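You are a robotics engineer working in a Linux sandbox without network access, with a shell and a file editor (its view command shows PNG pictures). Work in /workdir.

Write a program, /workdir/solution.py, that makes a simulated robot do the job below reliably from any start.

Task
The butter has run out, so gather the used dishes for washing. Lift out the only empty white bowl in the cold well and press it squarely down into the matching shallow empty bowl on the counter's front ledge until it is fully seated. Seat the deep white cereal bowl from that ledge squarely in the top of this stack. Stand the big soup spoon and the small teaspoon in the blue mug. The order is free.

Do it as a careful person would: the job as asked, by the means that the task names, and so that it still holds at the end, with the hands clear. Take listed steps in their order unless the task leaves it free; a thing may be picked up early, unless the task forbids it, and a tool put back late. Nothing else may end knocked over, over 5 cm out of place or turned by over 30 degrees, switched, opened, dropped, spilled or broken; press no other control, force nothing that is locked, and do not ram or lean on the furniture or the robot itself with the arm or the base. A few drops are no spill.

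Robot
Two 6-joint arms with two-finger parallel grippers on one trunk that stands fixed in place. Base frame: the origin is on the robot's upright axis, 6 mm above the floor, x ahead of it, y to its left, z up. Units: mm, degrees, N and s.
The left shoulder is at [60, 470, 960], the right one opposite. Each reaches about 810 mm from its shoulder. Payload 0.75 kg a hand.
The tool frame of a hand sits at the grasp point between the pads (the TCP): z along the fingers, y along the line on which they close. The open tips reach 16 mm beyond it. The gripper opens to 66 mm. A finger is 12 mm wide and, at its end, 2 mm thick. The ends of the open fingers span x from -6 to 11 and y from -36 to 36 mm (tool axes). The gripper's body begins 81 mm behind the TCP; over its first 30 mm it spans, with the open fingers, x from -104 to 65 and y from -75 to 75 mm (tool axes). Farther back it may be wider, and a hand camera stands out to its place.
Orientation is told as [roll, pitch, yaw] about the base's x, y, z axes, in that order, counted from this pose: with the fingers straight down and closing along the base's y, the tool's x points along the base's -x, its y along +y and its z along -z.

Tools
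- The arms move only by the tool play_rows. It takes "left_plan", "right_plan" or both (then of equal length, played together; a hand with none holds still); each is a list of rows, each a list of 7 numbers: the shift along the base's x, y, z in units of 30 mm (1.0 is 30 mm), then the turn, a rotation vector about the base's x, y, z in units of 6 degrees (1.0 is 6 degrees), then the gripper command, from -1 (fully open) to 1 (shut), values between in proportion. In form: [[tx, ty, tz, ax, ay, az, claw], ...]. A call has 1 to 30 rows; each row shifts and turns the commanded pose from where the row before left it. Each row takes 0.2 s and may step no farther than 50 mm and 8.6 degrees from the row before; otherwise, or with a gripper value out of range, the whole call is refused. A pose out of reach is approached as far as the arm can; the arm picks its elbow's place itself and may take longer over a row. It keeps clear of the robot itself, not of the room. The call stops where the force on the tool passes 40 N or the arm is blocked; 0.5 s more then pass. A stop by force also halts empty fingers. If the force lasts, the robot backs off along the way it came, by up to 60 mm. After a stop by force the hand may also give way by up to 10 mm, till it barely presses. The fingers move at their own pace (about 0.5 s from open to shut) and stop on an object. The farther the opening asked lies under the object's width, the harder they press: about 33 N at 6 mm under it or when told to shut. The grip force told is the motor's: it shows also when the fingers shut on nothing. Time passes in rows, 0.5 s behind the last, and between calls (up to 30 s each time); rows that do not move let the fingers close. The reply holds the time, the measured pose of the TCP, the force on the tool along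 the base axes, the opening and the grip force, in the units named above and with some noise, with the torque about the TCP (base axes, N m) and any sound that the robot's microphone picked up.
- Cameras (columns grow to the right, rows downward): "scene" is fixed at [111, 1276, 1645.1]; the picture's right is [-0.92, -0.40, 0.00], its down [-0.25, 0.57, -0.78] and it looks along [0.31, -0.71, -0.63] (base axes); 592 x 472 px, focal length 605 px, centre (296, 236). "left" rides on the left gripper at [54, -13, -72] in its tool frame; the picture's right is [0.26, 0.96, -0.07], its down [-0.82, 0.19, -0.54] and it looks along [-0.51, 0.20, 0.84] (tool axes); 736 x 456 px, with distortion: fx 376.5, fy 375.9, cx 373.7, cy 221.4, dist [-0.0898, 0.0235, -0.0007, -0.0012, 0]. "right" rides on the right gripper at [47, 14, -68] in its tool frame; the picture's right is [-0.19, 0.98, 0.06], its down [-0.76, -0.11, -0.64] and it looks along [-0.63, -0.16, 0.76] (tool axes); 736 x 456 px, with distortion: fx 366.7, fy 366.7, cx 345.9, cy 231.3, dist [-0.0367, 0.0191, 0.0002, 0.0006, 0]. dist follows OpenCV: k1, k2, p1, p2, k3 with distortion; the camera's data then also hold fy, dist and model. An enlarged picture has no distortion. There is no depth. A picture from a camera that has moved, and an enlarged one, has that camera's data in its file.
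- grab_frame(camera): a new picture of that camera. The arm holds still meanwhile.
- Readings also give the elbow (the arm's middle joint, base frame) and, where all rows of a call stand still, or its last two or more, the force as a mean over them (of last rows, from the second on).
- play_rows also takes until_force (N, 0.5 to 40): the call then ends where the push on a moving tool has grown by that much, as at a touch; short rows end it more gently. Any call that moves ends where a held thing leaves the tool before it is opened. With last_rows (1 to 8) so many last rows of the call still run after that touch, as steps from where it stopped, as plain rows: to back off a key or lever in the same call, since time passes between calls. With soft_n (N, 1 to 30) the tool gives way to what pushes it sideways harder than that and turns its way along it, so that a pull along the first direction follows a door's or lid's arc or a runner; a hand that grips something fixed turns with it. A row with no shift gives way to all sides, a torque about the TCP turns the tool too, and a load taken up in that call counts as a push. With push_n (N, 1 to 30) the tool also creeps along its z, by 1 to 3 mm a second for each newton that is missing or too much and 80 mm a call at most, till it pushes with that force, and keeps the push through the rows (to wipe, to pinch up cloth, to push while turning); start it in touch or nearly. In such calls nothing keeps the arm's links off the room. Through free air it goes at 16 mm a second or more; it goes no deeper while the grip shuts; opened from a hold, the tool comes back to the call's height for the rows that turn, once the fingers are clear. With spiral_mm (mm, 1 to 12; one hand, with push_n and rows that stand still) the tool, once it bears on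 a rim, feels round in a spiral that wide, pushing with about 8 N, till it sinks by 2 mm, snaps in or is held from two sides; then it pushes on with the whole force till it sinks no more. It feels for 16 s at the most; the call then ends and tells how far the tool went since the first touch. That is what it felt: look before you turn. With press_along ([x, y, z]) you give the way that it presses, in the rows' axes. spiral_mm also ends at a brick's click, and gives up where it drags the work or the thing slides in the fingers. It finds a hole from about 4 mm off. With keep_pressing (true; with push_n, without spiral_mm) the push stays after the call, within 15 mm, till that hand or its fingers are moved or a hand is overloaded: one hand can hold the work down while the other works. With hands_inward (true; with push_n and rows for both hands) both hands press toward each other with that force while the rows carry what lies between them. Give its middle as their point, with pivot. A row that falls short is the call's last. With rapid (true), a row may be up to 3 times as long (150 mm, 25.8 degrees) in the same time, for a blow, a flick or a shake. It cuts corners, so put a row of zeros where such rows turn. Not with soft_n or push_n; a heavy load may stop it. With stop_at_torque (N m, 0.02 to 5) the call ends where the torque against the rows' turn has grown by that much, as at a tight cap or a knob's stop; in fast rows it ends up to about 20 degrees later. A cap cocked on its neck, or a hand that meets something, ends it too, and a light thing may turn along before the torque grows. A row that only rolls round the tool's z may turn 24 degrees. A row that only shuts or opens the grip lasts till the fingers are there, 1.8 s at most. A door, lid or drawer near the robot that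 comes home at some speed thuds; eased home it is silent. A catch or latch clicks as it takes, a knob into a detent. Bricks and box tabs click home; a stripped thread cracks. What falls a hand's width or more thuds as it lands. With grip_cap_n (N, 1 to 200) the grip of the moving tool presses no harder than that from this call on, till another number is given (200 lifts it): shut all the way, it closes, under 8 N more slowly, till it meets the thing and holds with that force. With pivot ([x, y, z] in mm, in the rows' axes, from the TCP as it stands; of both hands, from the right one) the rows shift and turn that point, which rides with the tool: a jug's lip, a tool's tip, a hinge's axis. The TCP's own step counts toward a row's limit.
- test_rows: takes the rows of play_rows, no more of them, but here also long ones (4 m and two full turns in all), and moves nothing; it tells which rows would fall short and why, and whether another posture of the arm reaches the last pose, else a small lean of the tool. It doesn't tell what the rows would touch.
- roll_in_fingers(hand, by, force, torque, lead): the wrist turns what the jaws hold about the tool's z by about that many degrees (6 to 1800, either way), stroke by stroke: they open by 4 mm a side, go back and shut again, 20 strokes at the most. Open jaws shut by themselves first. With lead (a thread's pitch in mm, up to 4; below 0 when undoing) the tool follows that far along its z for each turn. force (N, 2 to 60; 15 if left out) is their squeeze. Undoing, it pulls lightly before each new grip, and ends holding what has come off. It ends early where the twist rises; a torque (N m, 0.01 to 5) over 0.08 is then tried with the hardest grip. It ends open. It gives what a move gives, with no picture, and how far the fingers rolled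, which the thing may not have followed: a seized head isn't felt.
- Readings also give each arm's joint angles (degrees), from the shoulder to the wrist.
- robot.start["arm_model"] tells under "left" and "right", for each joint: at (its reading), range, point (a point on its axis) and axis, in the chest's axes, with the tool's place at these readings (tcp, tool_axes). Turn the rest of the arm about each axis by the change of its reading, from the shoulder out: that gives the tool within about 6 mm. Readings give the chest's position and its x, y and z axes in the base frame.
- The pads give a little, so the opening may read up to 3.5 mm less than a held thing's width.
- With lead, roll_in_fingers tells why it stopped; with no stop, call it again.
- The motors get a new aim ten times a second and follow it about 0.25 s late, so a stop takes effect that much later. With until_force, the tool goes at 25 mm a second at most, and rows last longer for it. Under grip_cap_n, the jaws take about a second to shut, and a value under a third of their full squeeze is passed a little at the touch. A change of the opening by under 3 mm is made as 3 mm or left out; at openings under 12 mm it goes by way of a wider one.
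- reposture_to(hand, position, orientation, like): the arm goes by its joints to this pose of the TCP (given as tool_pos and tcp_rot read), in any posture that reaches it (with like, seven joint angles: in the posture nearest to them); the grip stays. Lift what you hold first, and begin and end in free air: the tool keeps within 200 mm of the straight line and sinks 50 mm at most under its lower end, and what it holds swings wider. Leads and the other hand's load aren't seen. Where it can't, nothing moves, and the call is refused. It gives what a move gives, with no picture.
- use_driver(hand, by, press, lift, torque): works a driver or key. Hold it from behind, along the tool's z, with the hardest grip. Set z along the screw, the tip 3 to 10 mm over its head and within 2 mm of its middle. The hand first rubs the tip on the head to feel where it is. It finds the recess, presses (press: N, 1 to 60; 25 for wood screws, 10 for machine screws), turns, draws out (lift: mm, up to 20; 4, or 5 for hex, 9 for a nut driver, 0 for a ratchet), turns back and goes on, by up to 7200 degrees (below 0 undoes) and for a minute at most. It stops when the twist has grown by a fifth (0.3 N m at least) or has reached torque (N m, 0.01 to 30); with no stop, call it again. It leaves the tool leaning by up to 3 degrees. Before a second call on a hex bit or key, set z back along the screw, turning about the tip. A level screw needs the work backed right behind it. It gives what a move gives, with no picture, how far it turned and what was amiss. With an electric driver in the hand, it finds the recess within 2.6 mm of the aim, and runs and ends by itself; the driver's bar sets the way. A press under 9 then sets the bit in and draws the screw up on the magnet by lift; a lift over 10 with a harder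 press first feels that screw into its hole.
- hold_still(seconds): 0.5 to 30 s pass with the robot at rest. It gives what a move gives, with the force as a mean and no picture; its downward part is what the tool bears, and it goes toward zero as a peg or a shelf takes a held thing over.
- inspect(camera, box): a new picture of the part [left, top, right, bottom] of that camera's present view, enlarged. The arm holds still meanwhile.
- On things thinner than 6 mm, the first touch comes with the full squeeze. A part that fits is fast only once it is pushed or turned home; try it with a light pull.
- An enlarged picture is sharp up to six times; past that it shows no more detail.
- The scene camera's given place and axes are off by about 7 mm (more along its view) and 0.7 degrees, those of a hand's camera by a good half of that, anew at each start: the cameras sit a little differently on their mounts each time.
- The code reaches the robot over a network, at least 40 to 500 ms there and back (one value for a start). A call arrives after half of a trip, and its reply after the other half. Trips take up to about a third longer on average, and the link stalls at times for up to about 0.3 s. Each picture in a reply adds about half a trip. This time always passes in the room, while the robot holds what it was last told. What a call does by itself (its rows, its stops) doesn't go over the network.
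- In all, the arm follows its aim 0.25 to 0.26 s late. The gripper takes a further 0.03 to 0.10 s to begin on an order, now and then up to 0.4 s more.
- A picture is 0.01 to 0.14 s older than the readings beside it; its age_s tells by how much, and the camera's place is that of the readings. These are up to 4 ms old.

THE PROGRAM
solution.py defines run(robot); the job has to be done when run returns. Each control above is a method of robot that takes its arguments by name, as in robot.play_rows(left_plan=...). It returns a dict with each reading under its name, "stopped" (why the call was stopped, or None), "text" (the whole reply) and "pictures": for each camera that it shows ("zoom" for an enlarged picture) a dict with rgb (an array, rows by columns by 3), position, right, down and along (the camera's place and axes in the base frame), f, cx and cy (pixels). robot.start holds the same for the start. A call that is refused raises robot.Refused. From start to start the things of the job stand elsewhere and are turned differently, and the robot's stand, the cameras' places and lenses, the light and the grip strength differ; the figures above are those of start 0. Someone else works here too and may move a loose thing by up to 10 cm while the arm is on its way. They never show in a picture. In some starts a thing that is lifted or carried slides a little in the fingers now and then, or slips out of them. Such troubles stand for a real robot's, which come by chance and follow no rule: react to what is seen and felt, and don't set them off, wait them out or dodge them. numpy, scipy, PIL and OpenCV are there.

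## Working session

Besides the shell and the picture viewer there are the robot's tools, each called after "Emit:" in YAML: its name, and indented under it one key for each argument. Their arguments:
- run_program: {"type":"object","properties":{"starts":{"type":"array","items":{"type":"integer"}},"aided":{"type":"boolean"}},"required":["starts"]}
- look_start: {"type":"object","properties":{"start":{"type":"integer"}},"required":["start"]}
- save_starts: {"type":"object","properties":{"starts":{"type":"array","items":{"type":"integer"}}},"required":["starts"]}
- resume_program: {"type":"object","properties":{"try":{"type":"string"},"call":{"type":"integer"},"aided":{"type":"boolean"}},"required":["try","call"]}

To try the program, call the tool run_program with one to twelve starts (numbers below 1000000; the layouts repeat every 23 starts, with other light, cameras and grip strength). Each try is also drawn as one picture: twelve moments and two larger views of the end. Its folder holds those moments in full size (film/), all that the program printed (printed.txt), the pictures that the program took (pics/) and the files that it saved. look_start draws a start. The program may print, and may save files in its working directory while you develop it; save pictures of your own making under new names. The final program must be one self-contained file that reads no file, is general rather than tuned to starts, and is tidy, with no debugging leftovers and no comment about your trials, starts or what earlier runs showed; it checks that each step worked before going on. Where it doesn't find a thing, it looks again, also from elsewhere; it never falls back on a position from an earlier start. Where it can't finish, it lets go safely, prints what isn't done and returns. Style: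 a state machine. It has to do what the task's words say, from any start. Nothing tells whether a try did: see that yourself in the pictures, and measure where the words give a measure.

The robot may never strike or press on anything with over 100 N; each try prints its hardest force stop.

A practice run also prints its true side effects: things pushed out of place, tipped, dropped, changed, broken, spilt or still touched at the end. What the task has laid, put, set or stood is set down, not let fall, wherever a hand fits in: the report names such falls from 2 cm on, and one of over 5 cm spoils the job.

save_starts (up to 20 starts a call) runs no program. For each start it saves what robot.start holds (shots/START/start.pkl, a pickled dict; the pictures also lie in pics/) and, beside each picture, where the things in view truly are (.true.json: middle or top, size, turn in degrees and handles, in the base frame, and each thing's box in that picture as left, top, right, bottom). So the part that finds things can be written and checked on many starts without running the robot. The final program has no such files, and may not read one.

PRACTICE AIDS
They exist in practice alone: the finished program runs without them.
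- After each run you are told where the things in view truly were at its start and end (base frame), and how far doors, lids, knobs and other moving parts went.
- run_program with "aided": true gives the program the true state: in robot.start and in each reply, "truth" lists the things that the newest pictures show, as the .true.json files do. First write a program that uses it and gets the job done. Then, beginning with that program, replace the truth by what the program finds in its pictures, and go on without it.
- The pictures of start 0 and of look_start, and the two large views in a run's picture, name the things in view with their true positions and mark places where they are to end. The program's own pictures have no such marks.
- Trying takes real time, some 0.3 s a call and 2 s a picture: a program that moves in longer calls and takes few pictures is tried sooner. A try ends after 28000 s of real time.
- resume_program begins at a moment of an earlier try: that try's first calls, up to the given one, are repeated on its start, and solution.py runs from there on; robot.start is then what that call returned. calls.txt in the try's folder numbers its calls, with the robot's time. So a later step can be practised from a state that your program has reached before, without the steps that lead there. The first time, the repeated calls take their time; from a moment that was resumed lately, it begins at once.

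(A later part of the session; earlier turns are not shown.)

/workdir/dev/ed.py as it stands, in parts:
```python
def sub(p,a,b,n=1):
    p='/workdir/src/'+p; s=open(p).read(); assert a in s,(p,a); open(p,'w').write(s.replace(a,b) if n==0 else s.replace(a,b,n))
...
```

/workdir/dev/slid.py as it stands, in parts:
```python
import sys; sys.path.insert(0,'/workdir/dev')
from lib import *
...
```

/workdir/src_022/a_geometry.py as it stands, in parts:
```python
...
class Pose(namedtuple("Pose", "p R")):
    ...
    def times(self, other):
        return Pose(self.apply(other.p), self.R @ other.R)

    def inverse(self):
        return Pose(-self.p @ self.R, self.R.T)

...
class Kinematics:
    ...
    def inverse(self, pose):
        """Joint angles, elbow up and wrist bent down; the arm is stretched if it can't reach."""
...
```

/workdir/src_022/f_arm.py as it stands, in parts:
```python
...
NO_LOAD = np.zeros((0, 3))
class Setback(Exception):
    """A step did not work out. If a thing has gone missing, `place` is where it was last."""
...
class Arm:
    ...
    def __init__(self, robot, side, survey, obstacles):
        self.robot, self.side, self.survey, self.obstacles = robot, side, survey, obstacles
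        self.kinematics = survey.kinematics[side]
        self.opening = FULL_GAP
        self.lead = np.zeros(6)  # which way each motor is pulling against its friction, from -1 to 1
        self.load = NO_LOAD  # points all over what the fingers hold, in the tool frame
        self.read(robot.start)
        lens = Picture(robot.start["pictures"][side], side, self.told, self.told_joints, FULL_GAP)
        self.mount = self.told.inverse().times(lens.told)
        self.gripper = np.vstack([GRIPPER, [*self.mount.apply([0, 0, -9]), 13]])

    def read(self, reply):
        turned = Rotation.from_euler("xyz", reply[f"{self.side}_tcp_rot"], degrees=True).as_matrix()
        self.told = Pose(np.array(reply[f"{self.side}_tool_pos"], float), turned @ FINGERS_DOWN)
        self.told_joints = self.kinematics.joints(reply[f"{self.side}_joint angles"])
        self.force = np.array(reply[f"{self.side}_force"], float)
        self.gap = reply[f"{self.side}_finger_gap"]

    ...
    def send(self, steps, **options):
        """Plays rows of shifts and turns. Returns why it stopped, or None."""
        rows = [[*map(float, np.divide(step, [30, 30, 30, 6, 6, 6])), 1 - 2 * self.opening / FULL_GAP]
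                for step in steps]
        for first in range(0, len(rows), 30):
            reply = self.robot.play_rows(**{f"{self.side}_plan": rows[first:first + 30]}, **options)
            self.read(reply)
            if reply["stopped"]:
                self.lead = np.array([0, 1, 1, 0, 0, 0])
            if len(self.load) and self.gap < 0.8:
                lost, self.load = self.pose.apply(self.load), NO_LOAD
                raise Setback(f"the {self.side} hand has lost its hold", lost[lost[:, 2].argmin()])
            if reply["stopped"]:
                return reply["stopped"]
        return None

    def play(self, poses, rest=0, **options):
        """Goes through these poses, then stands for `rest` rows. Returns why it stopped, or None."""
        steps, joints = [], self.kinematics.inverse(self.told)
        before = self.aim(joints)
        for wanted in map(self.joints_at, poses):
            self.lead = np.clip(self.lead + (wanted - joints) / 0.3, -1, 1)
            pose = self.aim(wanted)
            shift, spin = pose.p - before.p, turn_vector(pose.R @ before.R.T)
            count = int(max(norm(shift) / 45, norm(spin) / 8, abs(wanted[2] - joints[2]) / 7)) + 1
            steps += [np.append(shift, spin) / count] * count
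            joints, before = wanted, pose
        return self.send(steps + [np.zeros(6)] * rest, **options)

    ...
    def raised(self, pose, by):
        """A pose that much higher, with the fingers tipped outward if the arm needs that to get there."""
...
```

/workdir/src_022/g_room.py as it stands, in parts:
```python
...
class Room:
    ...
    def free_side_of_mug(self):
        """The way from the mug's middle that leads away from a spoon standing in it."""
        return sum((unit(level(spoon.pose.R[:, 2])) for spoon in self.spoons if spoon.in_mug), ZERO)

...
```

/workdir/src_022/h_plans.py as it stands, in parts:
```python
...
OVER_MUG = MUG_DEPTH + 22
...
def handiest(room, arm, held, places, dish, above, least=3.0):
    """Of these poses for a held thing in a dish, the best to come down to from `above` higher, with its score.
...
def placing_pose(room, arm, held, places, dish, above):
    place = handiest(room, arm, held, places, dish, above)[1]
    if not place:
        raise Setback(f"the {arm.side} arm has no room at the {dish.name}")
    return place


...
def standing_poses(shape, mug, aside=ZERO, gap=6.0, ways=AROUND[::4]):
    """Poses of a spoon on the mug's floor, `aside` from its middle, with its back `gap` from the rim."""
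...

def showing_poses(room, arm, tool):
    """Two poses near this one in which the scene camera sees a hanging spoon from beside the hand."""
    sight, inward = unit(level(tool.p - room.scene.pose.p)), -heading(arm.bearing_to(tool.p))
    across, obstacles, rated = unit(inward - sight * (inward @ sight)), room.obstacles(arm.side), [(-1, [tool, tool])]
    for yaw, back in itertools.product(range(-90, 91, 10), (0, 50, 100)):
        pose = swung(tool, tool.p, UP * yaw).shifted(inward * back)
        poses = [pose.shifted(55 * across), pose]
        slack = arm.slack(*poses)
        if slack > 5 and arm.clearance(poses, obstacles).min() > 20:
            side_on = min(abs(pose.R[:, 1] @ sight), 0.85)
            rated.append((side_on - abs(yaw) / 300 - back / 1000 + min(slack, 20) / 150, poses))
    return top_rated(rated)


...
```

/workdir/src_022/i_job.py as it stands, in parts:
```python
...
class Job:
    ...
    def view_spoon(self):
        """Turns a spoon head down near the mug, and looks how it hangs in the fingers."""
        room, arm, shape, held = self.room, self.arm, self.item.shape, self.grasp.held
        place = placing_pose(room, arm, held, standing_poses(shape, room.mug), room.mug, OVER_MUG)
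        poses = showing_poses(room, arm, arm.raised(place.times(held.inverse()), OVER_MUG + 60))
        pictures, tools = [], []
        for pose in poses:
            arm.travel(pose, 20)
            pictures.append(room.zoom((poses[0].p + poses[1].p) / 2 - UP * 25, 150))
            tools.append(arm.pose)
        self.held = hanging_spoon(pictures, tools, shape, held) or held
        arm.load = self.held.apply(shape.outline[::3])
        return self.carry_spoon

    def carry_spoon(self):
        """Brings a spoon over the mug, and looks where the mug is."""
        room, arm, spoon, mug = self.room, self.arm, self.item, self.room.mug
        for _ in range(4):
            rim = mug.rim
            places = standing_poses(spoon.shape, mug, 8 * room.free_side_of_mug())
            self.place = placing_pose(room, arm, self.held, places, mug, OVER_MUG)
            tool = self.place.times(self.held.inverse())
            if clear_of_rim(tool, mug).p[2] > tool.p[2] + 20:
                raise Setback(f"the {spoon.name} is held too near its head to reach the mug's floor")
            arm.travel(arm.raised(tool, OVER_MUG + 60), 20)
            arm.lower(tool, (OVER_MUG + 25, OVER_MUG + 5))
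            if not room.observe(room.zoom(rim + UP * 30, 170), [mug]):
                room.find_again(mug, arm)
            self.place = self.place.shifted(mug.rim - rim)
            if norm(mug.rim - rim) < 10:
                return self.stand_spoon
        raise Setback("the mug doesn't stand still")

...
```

```bash
cd /workdir && cat dev/fake.py; ls runs/023_start84/ | tr '\n' ' '; grep "play" runs/023_start84/log.txt | awk '$2>=158 && $2<=220' | cut -c1-200 | head -60
```

```text
from lib import *
import json
def counter_dir(s):
    for k in (s,s+23,s-23):
        if k in starts():
            st,T=load(k)
            for t in T.values():
                if 'switch' in t['name']: return np.cross(unit(t['axis']),UP)
                if 'thermostat' in t['name']: return unit(t['axis'])
                if 'drawer' in t['name']: return -unit(t['axis'])
    return heading(load(s)[1]['butter bowl']['yaw']+90)
class FakeRobot:
    def __init__(s,st): s.start=st
def layout(s):
    T={}
    for k in (s+23,s):
        if k in starts(): st,t=load(k); dz=t['butter bowl']['centre'][2]; T.update(t)
    u=counter_dir(s); v=np.cross(UP,u); zc=T['mug']['foot_top_z'][0]; b=rim_of(T,'butter bowl')
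    sw=np.array(T['fridge switch']['centre']) if 'fridge switch' in T else b-378*u-250*v
    edge=level(b)-u*((b-sw)@u-284.6)+UP*zc; cc=edge+95*u-v*((b-sw)@v-85); cc[2]=b[2]
    return st,T,Counter(edge,u),cc
calls.txt film film.png hang126.png hang163.png hang167.png hang171.png hang203.png k001_look_round_s.pkl k002_look_round_s.pkl k003_look_round_s.pkl k004_look_round_s.pkl k005_look_round_s.pkl k006_look_round_s.pkl k009_look_round_l.pkl k011_look_round_l.pkl k013_look_round_l.pkl k015_look_round_l.pkl k017_look_round_l.pkl k019_look_round_l.pkl k021_find_bowl_l.pkl k026_take_bowl_s.pkl k038_carry_bowl_s.pkl k049_square_bowl_s.pkl k057_press_bowl_s.pkl k059_find_bowl_l.pkl k064_take_bowl_s.pkl k075_carry_bowl_s.pkl k086_square_bowl_s.pkl k094_press_bowl_s.pkl k095_find_spoon_s.pkl k096_find_spoon_s.pkl k097_find_spoon_s.pkl k099_find_spoon_r.pkl k101_find_spoon_r.pkl k103_find_spoon_r.pkl k105_find_spoon_r.pkl k107_find_spoon_r.pkl k109_find_spoon_r.pkl k111_find_spoon_r.pkl k115_take_spoon_r.pkl k124_view_spoon_s.pkl k126_view_spoon_s.pkl k130_carry_spoon_s.pkl k134_stand_spoon_s.pkl k144_check_spoon_s.pkl k145_find_spoon_s.pkl k147_find_spoon_r.pkl k151_take_spoon_r.pkl k161_view_spoon_s.pkl k163_view_spoon_s.pkl k165_view_spoon_s.pkl k167_view_spoon_s.pkl k169_view_spoon_s.pkl k171_view_spoon_s.pkl k183_find_spoon_r.pkl k185_find_spoon_r.pkl k187_find_spoon_r.pkl k191_take_spoon_r.pkl k201_view_spoon_s.pkl k203_view_spoon_s.pkl k207_carry_spoon_s.pkl k211_stand_spoon_s.pkl k221_check_spoon_s.pkl log.txt pics printed.txt risen144.png risen221.png solution.py      play 158 r 4  at [ 410.1 -146.6  970. ] err [-0.4  1.1  0.2] [-0.  -0.3  0.3] F [ -1.4  -0.1 -11. ] bend 77 gap 8.5 
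     play 160 r 16  at [ 479.1 -123.5 1213.8] err [ 3.   3.5 -3.5] [-1.2  1.5  0.1] F [ 1.4 -1.3 -8.4] bend 59 gap 8.5 
     play 162 r 3  at [ 504.7  -84.8 1223.8] err [-3.  -2.9  6.5] [ 0.5 -0.5  0.1] F [-16.5 -16.4 -16.5] bend 46 gap 8.2 
     play 164 r 3  at [ 478.4 -124.  1213.5] err [ 2.2  3.1 -3.9] [-0.   0.1  0.4] F [17.2 14.4 12.1] bend 62 gap 7.8 
     play 166 r 3  at [ 506.3  -84.5 1220.7] err [-1.4 -2.6  3.4] [-0.1 -0.   0.1] F [-16.2 -16.  -16.9] bend 45 gap 7.8 
     play 168 r 3  at [ 478.1 -124.  1214.1] err [ 1.9  3.1 -3.3] [-0.2  0.4 -0.1] F [15.6 15.3 11.8] bend 61 gap 7.8 
     play 170 r 3  at [ 505.2  -85.6 1221.2] err [-2.5 -3.6  3.9] [ 0.4 -0.4 -0.4] F [-16.8 -16.7 -16. ] bend 46 gap 7.8 
     play 173 r 16  at [ 409.2 -146.7  976. ] err [1.3 0.6 3.5] [-0.4 -0.9  0.4] F [2.5 2.5 5. ] bend 76 gap 7.8 
     play 174 r 2  at [ 407.6 -147.5  953.3] err [-0.3 -0.2  0.9] [ 0.   0.3 -0.3] F [2.4 1.7 6.1] bend 79 gap 7.8 
     play 175 r 1  at [ 407.8 -147.2  939.1] err [-0.   0.1 -0.4] [ 0.1  0.1 -0. ] F [3.2 2.2 6.8] bend 80 gap 7.8 
     play 176 r 1  at [ 407.9 -147.   933.9] err [-0.   0.3  0.4] [0.1 0.2 0.1] F [2.9 2.6 5.4] bend 81 gap 7.8 
     play 177 r 0 {'push_n': 3, 'press_along': [0, 0, -1]} at [ 407.9 -146.8  927.5] err   F [2.7 1.5 6.6] bend 82 gap 7.8 
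     play 178 r 0  at [ 408.  -147.9  925.3] err   F [2.1 1.5 5.8] bend 82 gap 23.8 
     play 179 r 7  at [ 409.7 -166.2  953.9] err [-2.3 -0.  -6.7] [-0.5  0.7 -0.1] F [-1.1  0.9 -9.5] bend 80 gap 23.8 
     play 180 r 5  at [ 410.5 -166.8 1003.5] err [ 0.8 -0.6 -0.4] [ 0.2 -0.1  0. ] F [ -0.9   0.8 -10.3] bend 74 gap 23.8 
     play 181 r 5  at [ 412.1 -166.5 1053.9] err [1.6 0.3 0.5] [-0.1  0.1 -0.5] F [-0.7 -0.5 -9.1] bend 65 gap 23.8 
     play 182 r 19  at [ 372.  -202.3 1153.4] err [-1.5 -0.   5.7] [-0.2  0.6  0.6] F [-19.5 -16.2 -19.7] bend 34 gap 66.0 
     play 184 r 5  at [ 347.4 -109.  1115.1] err [1.5 0.2 0.3] [ 0.3 -0.2 -0.4] F [-18.7 -23.2 -19.3] bend 26 gap 66.0 
     play 186 r 4  at [ 382.  -167.5 1093.4] err [ 0.2  2.4 -3.4] [-0.2  0.4  0.4] F [21.3 17.4 12.5] bend 45 gap 66.0 
     play 188 r 15  at [ 410.  -156.7 1037.6] err [ 0.1 -1.8  0.2] [-0.5 -0.1  0.3] F [19.9 11.6  5.2] bend 68 gap 34.0 
     play 189 r 2  at [ 409.8 -155.3 1007.5] err [-0.1 -0.4  5. ] [ 0.2 -0.8 -0.4] F [3.8 1.6 6.5] bend 74 gap 34.0 
     play 190 r 2  at [ 410.1 -154.   973.8] err [0.2 0.9 1.4] [0.1 0.1 0.3] F [3.2 2.2 7.3] bend 77 gap 34.0 
     play 192 r 2  at [ 410.8 -155.6  951.7] err [ 1.  -0.7 -0.7] [-0.1  0.2 -0.6] F [2.4 1.3 6.6] bend 80 gap 34.0 
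     play 193 r 1  at [ 410.1 -155.6  939.8] err [ 0.3 -0.7  0.4] [0. 0. 0.] F [2.4 0.5 6.8] bend 81 gap 34.0 
     play 194 r 1  at [ 409.5 -155.6  933. ] err [-0.3 -0.7 -0.4] [ 0.1 -0.   0. ] F [3.6 0.3 5.6] bend 82 gap 34.0 
     play 195 r 0 {'push_n': 3, 'press_along': [0, 0, -1]} at [ 409.7 -154.9  925. ] err   F [3.9 0.  8.8] bend 83 gap 33.8 
     play 196 r 0  at [ 411.3 -154.5  925. ] err   F [ 9.8  2.8 10.2] bend 83 gap 8.5 
     play 197 r 2  at [ 406.8 -156.8  935.4] err [-4.5 -2.3 -9.6] [-0.8  1.4  0.1] F [ -0.6  -0.7 -10.9] bend 82 gap 8.5 
     play 198 r 3  at [ 411.3 -154.4  970.1] err [-0.   0.   0.1] [-0.3  0.1  0.3] F [ -1.1  -0.3 -10.3] bend 78 gap 8.5 
     play 200 r 16  at [ 478.4 -124.2 1215.4] err [ 2.3  3.7 -1.8] [-1.   1.4  0.5] F [ 0.9  0.3 -7.5] bend 59 gap 8.5 
     play 202 r 3  at [ 504.8  -84.6 1223. ] err [-2.7 -1.8  5.8] [ 0.3 -0.5 -0.1] F [-16.2 -16.2 -16.1] bend 46 gap 8.5 
     play 204 r 5  at [ 549.7  -51.  1215.8] err [-0.2  1.1  0.3] [ 0.3 -0.2  0.3] F [-24.1 -19.9 -19.7] bend 18 gap 8.5 
     play 205 r 2  at [ 549.6  -52.4 1185.4] err [-0.3 -0.3  5. ] [ 0.5 -0.3  0. ] F [1.  3.  5.8] bend 18 gap 8.5 
     play 206 r 2  at [ 550.1  -52.1 1155.8] err [ 0.2 -0.1 -4.6] [-0.6  0.4  0. ] F [-24.2 -19.9 -17.8] bend 17 gap 8.5 
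     play 208 r 1  at [ 551.8  -50.  1136.9] err [ 2.   2.  -4.5] [-0.6  0.8 -0. ] F [-24.9 -20.6 -16.5] bend 24 gap 8.5 stopped in row 2 (right hand): FORCE at 40 N 
     play 209 r 1  at [ 552.3  -50.3 1119.9] err [ 2.5  1.7 -3.5] [-0.4  0.   0.2] F [27.1 23.3 12.4] bend 33 gap 8.5 
     play 210 r 1  at [ 549.5  -51.6 1104.9] err [-0.3  0.4 -0.5] [-0.1  0.3  0.1] F [25.2 23.  10.3] bend 39 gap 8.5 
     play 212 r 1  at [ 549.3  -52.  1085.7] err [-0.5 -0.1  0.2] [ 0.3 -0.  -0.1] F [24.  21.1  8.1] bend 45 gap 8.5 
     play 213 r 1  at [ 549.   -51.5 1070.2] err [-0.8  0.5  0.7] [ 0.4 -0.2  0. ] F [23.1 20.5  6.1] bend 48 gap 8.5 
     play 214 r 1  at [ 549.8  -52.6 1057.8] err [-0.  -0.6  1.3] [ 0.  -0.2 -0.1] F [12.2 11.1  3.1] bend 50 gap 8.5 
     play 215 r 1  at [ 549.7  -52.5 1052.6] err [-0.1 -0.5  3.1] [ 0.  -0.1  0. ] F [8.4 8.  7. ] bend 51 gap 8.5 
     play 216 r 1  at [ 549.3  -52.6 1045.7] err [-0.5 -0.6  0.2] [-0.1 -0.1  0.2] F [7.2 5.9 5.5] bend 53 gap 8.5 
     play 217 r 0  at [ 549.2  -52.8 1045.3] err   F [-5.4 -3.7 -3.2] bend 53 gap 24.5 
     play 218 r 13  at [ 516.8  -78.  1102.7] err [ 3.5  1.1 -2.8] [ 0.1  0.1 -0.5] F [19.3 16.2  6.3] bend 56 gap 24.5 
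     play 219 r 5  at [ 513.8  -79.4 1157.6] err [-3.  -1.4  4.9] [ 0.1 -0.1  0.3] F [-18.9 -17.4 -13.5] bend 44 gap 24.5 
     play 220 r 21  at [ 302.7 -468.6 1161.8] err [2.6 1.5 1.7] [-0.2  0.  -0. ] F [13.   1.3  8.9] bend 77 gap 24.5 
```

```bash
cd /workdir && for s in 77 85; do echo == $s; grep -e "STATE" -e FORCE -e SETBACK runs/023_start$s/log.txt | grep -B1 -e FORCE -e SETBACK | grep -v '^--' | sed -E 's/stopped in row/row/; s/ +/ /g' | cut -c1-170; done
```

```text
== 77
STATE take_bowl butter bowl call 22 t 29.6 cpu 6
 play 34 l 4 at [704.2 407.5 832.4] err [ -5.3 2.5 -26.3] [ 0.9 2.7 -0.2] F [-34.8 2.2 -2.4] bend 19 gap 4.7 row 4 (left hand): FORCE at 40 N 
 play 35 l 3 at [709. 405.1 851. ] err [-0.6 0.2 -7.7] [-0. 0.5 -0.1] F [-16.1 1.2 -2. ] bend 19 gap 4.7 row 3 (left hand): FORCE at 40 N 
 play 37 l 6 at [708.3 406. 858.1] err [ -1.2 1. -60.5] [0.6 4.5 0.2] F [-30.1 2.3 -3.7] bend 19 gap 4.7 row 4 (left hand): FORCE at 40 N 
 play 38 l 6 at [707.9 406. 856.4] err [ -1.6 1. -62.2] [0.6 4.5 0.1] F [-27.1 2. -5.3] bend 19 gap 4.7 row 3 (left hand): FORCE at 40 N 
 play 39 l 6 at [709.8 406. 879.4] err [ 0.3 1. -39.2] [0.5 2.9 0.2] F [-28.3 2. -4.3] bend 19 gap 4.7 row 5 (left hand): FORCE at 40 N 
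 play 40 l 4 at [707.4 406. 875.4] err [ -2.2 1. -43.2] [0.5 3.5 0. ] F [-27. 1.4 -5.3] bend 21 gap 4.7 row 3 (left hand): FORCE at 40 N 
 play 41 l 10 at [705.9 406.7 873.9] err [ -3.7 1.8 -114.7] [1.1 7.9 0.1] F [-4.3 -0.5 -0.4] bend 21 gap 4.7 row 3 (left hand): FORCE at 40 N 
 play 42 l 10 at [704.7 406.5 871.2] err [ -4.9 1.5 -117.4] [ 1.1 8.3 -0. ] F [-6.2 0.5 -1.8] bend 21 gap 4.7 row 3 (left hand): FORCE at 40 N 
 play 43 l 10 at [700.2 407.2 861.1] err [ -9.4 2.2 -127.5] [1.2 9.5 0. ] F [10.3 -0.6 1.6] bend 23 gap 4.7 row 3 (left hand): FORCE at 40 N 
STATE carry_bowl butter bowl call 44 t 57.9 cpu 7
 play 45 l 15 at [707.3 403.7 958.3] err [263.4 74.9 -95.5] [ 7.7 12.1 -37.8] F [-30.9 2.4 -7.9] bend 15 gap 4.7 row 3 (left hand): FORCE at 40 N 
 play 46 l 14 at [698.4 398.9 926.4] err [ 254.5 70. -127.4] [ 6.9 15.9 -35. ] F [-27.5 3.6 -4.8] bend 20 gap 4.7 row 3 (left hand): FORCE at 40 N 
 play 47 l 14 at [690.4 396.2 907.3] err [ 246.4 67.4 -146.5] [ 6.3 18.6 -32.4] F [-28.3 2.9 -5.1] bend 23 gap 4.7 row 3 (left hand): FORCE at 40 N 
 play 48 l 14 at [680. 393.9 880.1] err [ 236.1 65. -173.7] [ 5.8 21.6 -30.6] F [-14.7 3.2 -4.8] bend 28 gap 4.7 row 3 (left hand): FORCE at 40 N 
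 play 49 l 16 at [671.2 388.4 891.5] err [ 227.3 59.5 -162.3] [ 6. 23.3 -28.1] F [-21.1 3.2 -6.1] bend 28 gap 4.7 row 4 (left hand): FORCE at 40 N 
 play 50 l 15 at [664.6 380.2 916. ] err [ 220.6 51.3 -137.9] [ 6.3 23.3 -25.1] F [-29.2 4.4 -6.8] bend 27 gap 4.7 row 4 (left hand): FORCE at 40 N 
 play 51 l 15 at [655.5 374.4 941. ] err [ 211.6 45.5 -112.8] [ 6.2 23.5 -21.8] F [-32.9 5.7 -8.7] bend 26 gap 4.7 row 4 (left hand): FORCE at 40 N 
 play 52 l 12 at [647.1 368.6 928.3] err [ 203.2 39.7 -125.6] [ 6.9 24.6 -19.2] F [-24.5 5.9 -6.8] bend 31 gap 4.7 row 3 (left hand): FORCE at 40 N 
== 85
STATE take_bowl butter bowl call 22 t 46.7 cpu 6
 play 35 l 6 at [645.2 623.6 942.5] err [ -0.1 1.7 -49.1] [-1.1 4.6 -0.1] F [-30.4 -12.2 -8.2] bend 19 gap 4.2 row 4 (left hand): FORCE at 40 N 
 play 36 l 5 at [645.1 624.1 947.4] err [ -0.2 2.2 -44.2] [-0.7 3.9 0. ] F [-33.5 -13.5 -9.8] bend 20 gap 4.2 row 3 (left hand): FORCE at 40 N 
STATE carry_bowl butter bowl call 37 t 73.8 cpu 6
 play 38 l 15 at [643.7 621.5 990.8] err [261. 92.3 -67. ] [ 15.3 -2.1 -48.4] F [-31.8 -13.4 -12.3] bend 20 gap 4.2 row 2 (left hand): FORCE at 40 N 
 play 39 l 15 at [639.7 620.7 973.2] err [256.9 91.5 -84.6] [ 13.7 -0.3 -47.8] F [-33.1 -13.6 -11.6] bend 24 gap 4.2 row 3 (left hand): FORCE at 40 N 
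 play 40 l 14 at [633.6 619. 968.4] err [250.8 89.8 -89.4] [ 12.4 0.7 -45.8] F [-31.3 -13.1 -12.2] bend 28 gap 4.2 row 3 (left hand): FORCE at 40 N 
 play 41 l 13 at [624.4 616.3 965.5] err [241.7 87.1 -92.3] [ 10.7 2.5 -43.1] F [-29.5 -11.6 -11.4] bend 33 gap 4.2 row 3 (left hand): FORCE at 40 N 
STATE take_bowl cereal bowl call 84 t 158.8 cpu 11
SETBACK Setback('the cereal bowl is not seen where it was')
STATE take_spoon teaspoon call 132 t 265.4 cpu 29
 play 143 l 2 at [470.3 14.1 919.5] err [ 0.6 2. -11.1] [0.8 0.9 0.4] F [ 8.1 -12.6 4.8] bend 18 gap 6.4 row 2 (left hand): FORCE at 40 N 
STATE view_spoon teaspoon call 145 t 291.1 cpu 29
 play 146 l 16 at [467.7 10.4 974.2] err [ -10.8 -193.8 -199.6] [ 89.1 -20.2 -88.2] F [-17.9 30.3 -8.4] bend 19 gap 6.4 row 2 (left hand): FORCE at 40 N 
 play 147 l 14 at [472.6 16.8 974.5] err [ -5.9 -187.4 -199.3] [ 85.6 -19.6 -84.3] F [-19.4 29.7 -7.6] bend 22 gap 6.4 row 3 (left hand): FORCE at 40 N 
```

```bash
cd /workdir && python - <<'EOF'
import sys; sys.path.insert(0,'/workdir/dev')
from ed import *
sub('f_arm.py','''        self.load = NO_LOAD  # points all over what the fingers hold, in the tool frame
''','''        self.load = NO_LOAD  # points all over what the fingers hold, in the tool frame
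        self.stopped = None  # why the last move was cut short; the next one is then slower
''')
sub('f_arm.py','''            self.read(reply)
            if reply["stopped"]:
                self.lead = np.array([0, 1, 1, 0, 0, 0])
''','''            self.read(reply)
            self.stopped = reply["stopped"]
            if self.stopped:
                self.lead = np.array([0, 1, 1, 0, 0, 0])
''')
sub('f_arm.py','''            if reply["stopped"]:
                return reply["stopped"]
        return None
''','''            if self.stopped:
                break
        return self.stopped
''')
sub('f_arm.py','''            steps += [np.append(shift, spin) / count] * count
''','''            count *= 3 if self.stopped else 1
            steps += [np.append(shift, spin) / count] * count
''')
sub('h_plans.py','''def showing_poses(room, arm, tool):''','''def pose_in_mug(room, arm, shape, held):
    """The pose in which to stand a held spoon: as clear of the rim and of the other spoon as the arm can reach."""
    for aside, gap in ((8, 6), (6, 2), (0, 0)):
        places = standing_poses(shape, room.mug, aside * room.free_side_of_mug(), gap)
        place = handiest(room, arm, held, places, room.mug, OVER_MUG)[1]
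        if place:
            return place
    raise Setback(f"the {arm.side} arm has no room at the mug")


def showing_poses(room, arm, tool):''')
sub('i_job.py','''        place = placing_pose(room, arm, held, standing_poses(shape, room.mug), room.mug, OVER_MUG)
        poses = showing_poses(room, arm, arm.raised(place.times(held.inverse()), OVER_MUG + 60))
''','''        tool = pose_in_mug(room, arm, shape, held).times(held.inverse())
        poses = showing_poses(room, arm, arm.raised(tool, OVER_MUG + 60))
''')
sub('i_job.py','''            places = standing_poses(spoon.shape, mug, 8 * room.free_side_of_mug())
            self.place = placing_pose(room, arm, self.held, places, mug, OVER_MUG)
''','''            self.place = pose_in_mug(room, arm, spoon.shape, self.held)
''')
EOF
./build.sh; python dev/lint.py
```

```text
2190 solution.py
no doc: ['run']
2066 lines
```

Emit:
run_program:
  starts: [77,85,84]
  aided: true

```text
start 77: the program ran to its end; ended at 357 s after 215 calls; force stops 2, the hardest at 40 N; side effects: none; picture: runs/024_start77/film.png
truly, at the start (base frame, mm): butter bowl middle [707.0, 335.0, 781.0], turned -89.0 degrees; spare bowl top [506.0, 290.0, 896.0], turned -90.0 degrees; cereal bowl middle [536.0, 475.0, 924.0], turned -101.0 degrees; butter bowl top [707.0, 335.0, 762.0], turned -89.0 degrees; soup spoon middle [517.0, -135.0, 899.0], turned 77.0 degrees; teaspoon middle [379.0, 11.0, 897.0], turned -81.0 degrees; spare bowl middle [506.0, 290.0, 915.0], turned -90.0 degrees; mug middle [539.0, 134.0, 937.0], turned -105.0 degrees; cold well thermostat middle [344.0, 539.0, 780.0], turned to -25.0 degrees (shut -75.0, open 75.0); kitchen scale tare button middle [640.0, -454.0, 909.0], slid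 to -0.0 (shut 0.0, open 2.0); foil lid middle [678.0, 213.0, 815.0], its own corners [[659.0, 234.0, 809.0], [662.0, 189.0, 806.0], [698.0, 193.0, 822.0], [693.0, 236.0, 824.0]], 100% lying open; foil lid middle [678.0, 183.0, 822.0], its own corners [[653.0, 184.0, 806.0], [668.0, 166.0, 846.0], [702.0, 183.0, 837.0], [687.0, 199.0, 799.0]], 64% lying open; cream cheese portion middle [682.0, 214.0, 808.0], turned -84.0 degrees; glass cupboard drawer middle [498.0, -518.0, 770.0], slid to 0.0 (shut 0.0, open 475.0); foil lid middle [655.0, 142.0, 817.0], its own corners [[627.0, 140.0, 819.0], [663.0, 114.0, 827.0], [684.0, 145.0, 816.0], [648.0, 169.0, 809.0]], 100% lying open
truly, at the end (base frame, mm): butter bowl middle [501.0, 293.0, 926.0], turned -16.0 degrees; spare bowl top [501.0, 293.0, 896.0], turned -86.0 degrees; cereal bowl middle [501.0, 292.0, 941.0], turned 51.0 degrees; butter bowl top [501.0, 293.0, 907.0], turned -16.0 degrees; soup spoon middle [551.0, 125.0, 971.0], turned 122.0 degrees; teaspoon middle [570.0, 155.0, 964.0], turned -158.0 degrees; spare bowl middle [501.0, 293.0, 915.0], turned -86.0 degrees; kitchen scale tare button middle [640.0, -454.0, 909.0], slid to -0.0 (shut 0.0, open 2.0); glass cupboard drawer middle [498.0, -518.0, 770.0], slid to 0.0 (shut 0.0, open 475.0)
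truly, parts that move: cold well thermostat turns from -75 (shut) to 75 (open) degrees: -25 at the start, -25 to -25 on the way, -25 at the end; kitchen scale tare button slides from 0 (shut) to 2 (open) mm: -0 at the start, -0 to -0 on the way, -0 at the end; glass cupboard drawer slides from 0 (shut) to 475 (open) mm: 0 at the start, 0 to 0 on the way, 0 at the end; fridge thermostat turns from -75 (shut) to 75 (open) degrees: -25 at the start, -25 to -25 on the way, -25 at the end
Setback: the soup spoon is not seen where it was
All done.

start 85: the program ran to its end; ended at 394 s after 194 calls; force stops 9, the hardest at 40 N; side effects: none; picture: runs/024_start85/film.png
truly, at the start (base frame, mm): butter bowl middle [641.0, 556.0, 784.0], turned -84.0 degrees; spare bowl top [438.0, 483.0, 899.0], turned -86.0 degrees; cereal bowl middle [425.0, 677.0, 927.0], turned 51.0 degrees; butter bowl top [641.0, 556.0, 765.0], turned -84.0 degrees; soup spoon middle [344.0, 301.0, 902.0], turned -78.0 degrees; teaspoon middle [510.0, 37.0, 900.0], turned 26.0 degrees; spare bowl middle [438.0, 483.0, 918.0], turned -86.0 degrees; mug middle [536.0, 236.0, 940.0], turned 74.0 degrees; fridge switch middle [293.0, 258.0, 786.0], turned to 10.0 degrees (shut -10.0, open 10.0); fridge thermostat middle [295.0, 173.0, 783.0], turned to -25.0 degrees (shut -75.0, open 75.0)
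truly, at the end (base frame, mm): butter bowl middle [437.0, 487.0, 928.0], turned -27.0 degrees; spare bowl top [437.0, 487.0, 899.0], turned -83.0 degrees; cereal bowl middle [438.0, 488.0, 943.0], turned 71.0 degrees; butter bowl top [437.0, 487.0, 909.0], turned -27.0 degrees; soup spoon middle [552.0, 248.0, 983.0], turned -136.0 degrees; teaspoon middle [542.0, 195.0, 967.0], turned 107.0 degrees; spare bowl middle [437.0, 487.0, 918.0], turned -83.0 degrees; mug middle [536.0, 236.0, 940.0], turned 74.0 degrees
truly, parts that move: fridge switch turns from -10 (shut) to 10 (open) degrees: 10 at the start, 10 to 10 on the way, 10 at the end; fridge thermostat turns from -75 (shut) to 75 (open) degrees: -25 at the start, -25 to -25 on the way, -25 at the end; cold well thermostat turns from -75 (shut) to 75 (open) degrees: -25 at the start, -25 to -25 on the way, -25 at the end; cooling switch turns from -10 (shut) to 10 (open) degrees: 10 at the start, 10 to 10 on the way, 10 at the end; kitchen scale tare button slides from 0 (shut) to 2 (open) mm: -0 at the start, -0 to -0 on the way, -0 at the end
All done.

start 84: the program ran to its end; ended at 309 s after 180 calls; force stops 1, the hardest at 40 N; side effects: none; picture: runs/024_start84/film.png
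truly, at the start (base frame, mm): butter bowl middle [641.0, 255.0, 799.0], turned -82.0 degrees; spare bowl top [461.0, 204.0, 914.0], turned 109.0 degrees; cereal bowl middle [458.0, 387.0, 942.0], turned 112.0 degrees; butter bowl top [641.0, 255.0, 780.0], turned -82.0 degrees; soup spoon middle [396.0, -105.0, 918.0], turned 102.0 degrees; mug top [525.0, -58.0, 915.0], turned -170.0 degrees; teaspoon middle [493.0, -207.0, 915.0], turned -62.0 degrees; spare bowl middle [461.0, 204.0, 933.0], turned 109.0 degrees; mug middle [507.0, -61.0, 956.0], turned -170.0 degrees; fridge thermostat middle [263.0, -99.0, 798.0], turned to -25.0 degrees (shut -75.0, open 75.0); cold well thermostat middle [246.0, 420.0, 798.0], turned to -25.0 degrees (shut -75.0, open 75.0); foil lid middle [611.0, 129.0, 834.0], its own corners [[589.0, 148.0, 827.0], [597.0, 103.0, 824.0], [632.0, 111.0, 840.0], [623.0, 154.0, 843.0]], 100% lying open; foil lid middle [613.0, 99.0, 840.0], its own corners [[588.0, 97.0, 825.0], [604.0, 82.0, 864.0], [637.0, 101.0, 855.0], [620.0, 116.0, 818.0]], 64% lying open; foil lid middle [594.0, 56.0, 836.0], its own corners [[566.0, 51.0, 838.0], [605.0, 28.0, 845.0], [623.0, 62.0, 834.0], [585.0, 82.0, 828.0]], 100% lying open; cream cheese portion middle [616.0, 93.0, 836.0], turned -41.0 degrees; foil lid middle [616.0, 90.0, 820.0], its own corners [[588.0, 84.0, 819.0], [626.0, 66.0, 837.0], [644.0, 97.0, 820.0], [607.0, 113.0, 805.0]], 100% lying open
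truly, at the end (base frame, mm): butter bowl middle [454.0, 210.0, 942.0], turned -51.0 degrees; spare bowl top [454.0, 210.0, 914.0], turned 109.0 degrees; cereal bowl middle [454.0, 210.0, 957.0], turned -179.0 degrees; butter bowl top [454.0, 210.0, 923.0], turned -51.0 degrees; soup spoon middle [556.0, -51.0, 994.0], turned -155.0 degrees; mug top [525.0, -58.0, 915.0], turned -170.0 degrees; teaspoon middle [535.0, -33.0, 983.0], turned -106.0 degrees; spare bowl middle [454.0, 210.0, 933.0], turned 109.0 degrees; glass cupboard drawer middle [503.0, -616.0, 788.0], slid to 0.0 (shut 0.0, open 475.0)
truly, parts that move: fridge thermostat turns from -75 (shut) to 75 (open) degrees: -25 at the start, -25 to -25 on the way, -25 at the end; cold well thermostat turns from -75 (shut) to 75 (open) degrees: -25 at the start, -25 to -25 on the way, -25 at the end; cooling switch turns from -10 (shut) to 10 (open) degrees: 10 at the start, 10 to 10 on the way, 10 at the end; glass cupboard drawer slides from 0 (shut) to 475 (open) mm: 0 at the start, 0 to 0 on the way, 0 at the end
All done.
```

```bash
cd /workdir && for s in 77 85; do echo == $s; grep -e "STATE" -e FORCE -e SETBACK runs/024_start$s/log.txt | grep -B1 -e FORCE -e SETBACK | grep -v '^--' | sed -E 's/stopped in row/row/; s/ +/ /g' | cut -c1-170; done; sed -n '/^class Kinematics/,$p' src/a_geometry.py
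```

```text
== 77
STATE take_bowl butter bowl call 22 t 29.2 cpu 6
 play 34 l 5 at [702.6 404.6 849. ] err [ -5.1 3.2 -68.4] [0.7 5.5 0.1] F [-26.3 1. -4.5] bend 16 gap 4.7 row 4 (left hand): FORCE at 40 N 
 play 35 l 6 at [704. 405.3 858.2] err [ -3.7 3.8 -59.1] [0.8 4.7 0.2] F [-20.8 1.4 -2.9] bend 16 gap 4.0 row 7 (left hand): FORCE at 40 N 
STATE take_spoon soup spoon call 174 t 296.2 cpu 37
SETBACK Setback('the soup spoon is not seen where it was')
== 85
STATE take_bowl butter bowl call 22 t 46.5 cpu 6
 play 35 l 5 at [652.4 622.5 947.8] err [ 0.2 1.9 -44.2] [-0.9 3.9 0.3] F [-8.5 -3.4 -0.8] bend 19 gap 3.9 row 4 (left hand): FORCE at 40 N 
 play 36 l 4 at [651.8 622.9 952.8] err [ -0.4 2.2 -39.2] [-0.6 3.6 0.1] F [-11.1 -4.4 -3. ] bend 19 gap 3.9 row 5 (left hand): FORCE at 40 N 
 play 37 l 4 at [650.5 622.2 966.1] err [ -1.6 1.5 -25.9] [-0.3 2.6 -0.1] F [-2.2 -0.6 -0.8] bend 19 gap 3.9 row 8 (left hand): FORCE at 40 N 
 play 38 l 3 at [649.8 620. 967.4] err [ -2.4 -0.6 -24.6] [-0.4 2. -0.3] F [16.6 6. 4.6] bend 22 gap 3.9 row 9 (left hand): FORCE at 40 N 
STATE carry_bowl butter bowl call 38 t 79.7 cpu 6
 play 39 l 14 at [645.5 619.6 963.1] err [260.2 87.1 -95.8] [ 13.4 1.4 -47.6] F [-32.7 -13.1 -11.7] bend 23 gap 3.9 row 3 (left hand): FORCE at 40 N 
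 play 40 l 14 at [641.4 618.7 955.5] err [ 256. 86.2 -103.4] [ 12.5 2.4 -46.7] F [-33.1 -13.5 -11.5] bend 26 gap 3.9 row 3 (left hand): FORCE at 40 N 
 play 41 l 14 at [636.6 617.4 947.6] err [ 251.2 84.8 -111.3] [ 11.2 3.6 -45.6] F [-33.3 -12.7 -9.4] bend 29 gap 3.9 row 3 (left hand): FORCE at 40 N 
 play 42 l 14 at [631.7 616.4 945.6] err [ 246.3 83.9 -113.2] [ 10.2 4.7 -43.9] F [-31.9 -12.6 -9.7] bend 31 gap 3.9 row 4 (left hand): FORCE at 40 N 
STATE take_spoon teaspoon call 123 t 255.3 cpu 25
 play 129 l 1 at [470.9 16.1 915.4] err [ 0.3 0.7 -4.6] [ 0.4 0.2 -0. ] F [-13.5 22.9 -3.5] bend 20 gap 33.9 row 1 (left hand): FORCE at 40 N 
class Kinematics:
    """One arm. Joints are counted so that both arms turn the same way."""

    FLANGE = np.array([[0.0, 0, 1], [0, 1, 0], [-1, 0, 0]])
    MOVING = [0, 1, 3, 4, 5, 6]

    def __init__(self, start, side):
        model = start["arm_model"][side]
        shoulder, elbow, wrist = np.array(model["point"])[[1, 3, 5]]
        self.shoulder = shoulder + start["chest position"]
        self.upper, self.fore = norm(elbow - shoulder), norm(wrist - elbow)
        self.hand = norm(model["tcp"] - wrist)
        mirror = np.sign(model["axis"][0][2])
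        self.signs = np.array([mirror, 1, 1, mirror, 1, mirror])
        self.limits = np.array(model["range"])[self.MOVING]
        ahead = np.cross(model["axis"][1], UP)
        lean = np.degrees(np.arctan2((elbow - shoulder) @ ahead, (elbow - shoulder) @ UP))
        self.crank = lean - model["at"][1]

    def joints(self, reading):
        return np.array(reading)[self.MOVING] * self.signs

    def chain(self, q):
        """Tool pose, elbow and wrist at the joint angles q."""
        waist = turn([0, 0, q[0]])
        elbow = self.shoulder + (waist @ turn([0, q[1] + self.crank, 0]))[:, 2] * self.upper
        R = waist @ turn([0, q[1] + q[2] - 90, 0])
        wrist = elbow + R[:, 0] * self.fore
        R = R @ turn([q[3], 0, 0]) @ turn([0, q[4], 0]) @ turn([q[5], 0, 0]) @ self.FLANGE
        return Pose(wrist + R[:, 2] * self.hand, R), elbow, wrist

    def forward(self, q):
        return self.chain(q)[0]

    def inverse(self, pose):
        """Joint angles, elbow up and wrist bent down; the arm is stretched if it can't reach."""
        wrist = pose.p - pose.R[:, 2] * self.hand - self.shoulder
        span = norm(wrist)

        def corner(near, far):
            cosine = (near ** 2 + span ** 2 - far ** 2) / (2 * near * span)
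            return np.degrees(np.arccos(np.clip(cosine, -1, 1)))

        waist, rise = bearing(wrist), 90 - angle_between(wrist, UP)
        shoulder = 90 - rise - corner(self.upper, self.fore) - self.crank
        dip = corner(self.fore, self.upper) - rise
        M = (turn([0, 0, waist]) @ turn([0, dip, 0])).T @ pose.R @ self.FLANGE.T
        hand = np.degrees([np.arctan2(M[1, 0], -M[2, 0]), np.arccos(np.clip(M[0, 0], -1, 1)),
                           np.arctan2(M[0, 1], M[0, 2])])
        return np.array([waist, shoulder, 90 + dip - shoulder, *hand])

    def slack(self, q):
        """Degrees left to the nearest joint stop, the stretched elbow or the straight wrist."""
        return min((q - self.limits[:, 0]).min(), (self.limits[:, 1] - q).min(),
                   q[2] - self.crank - 10, q[4] - 8)
```

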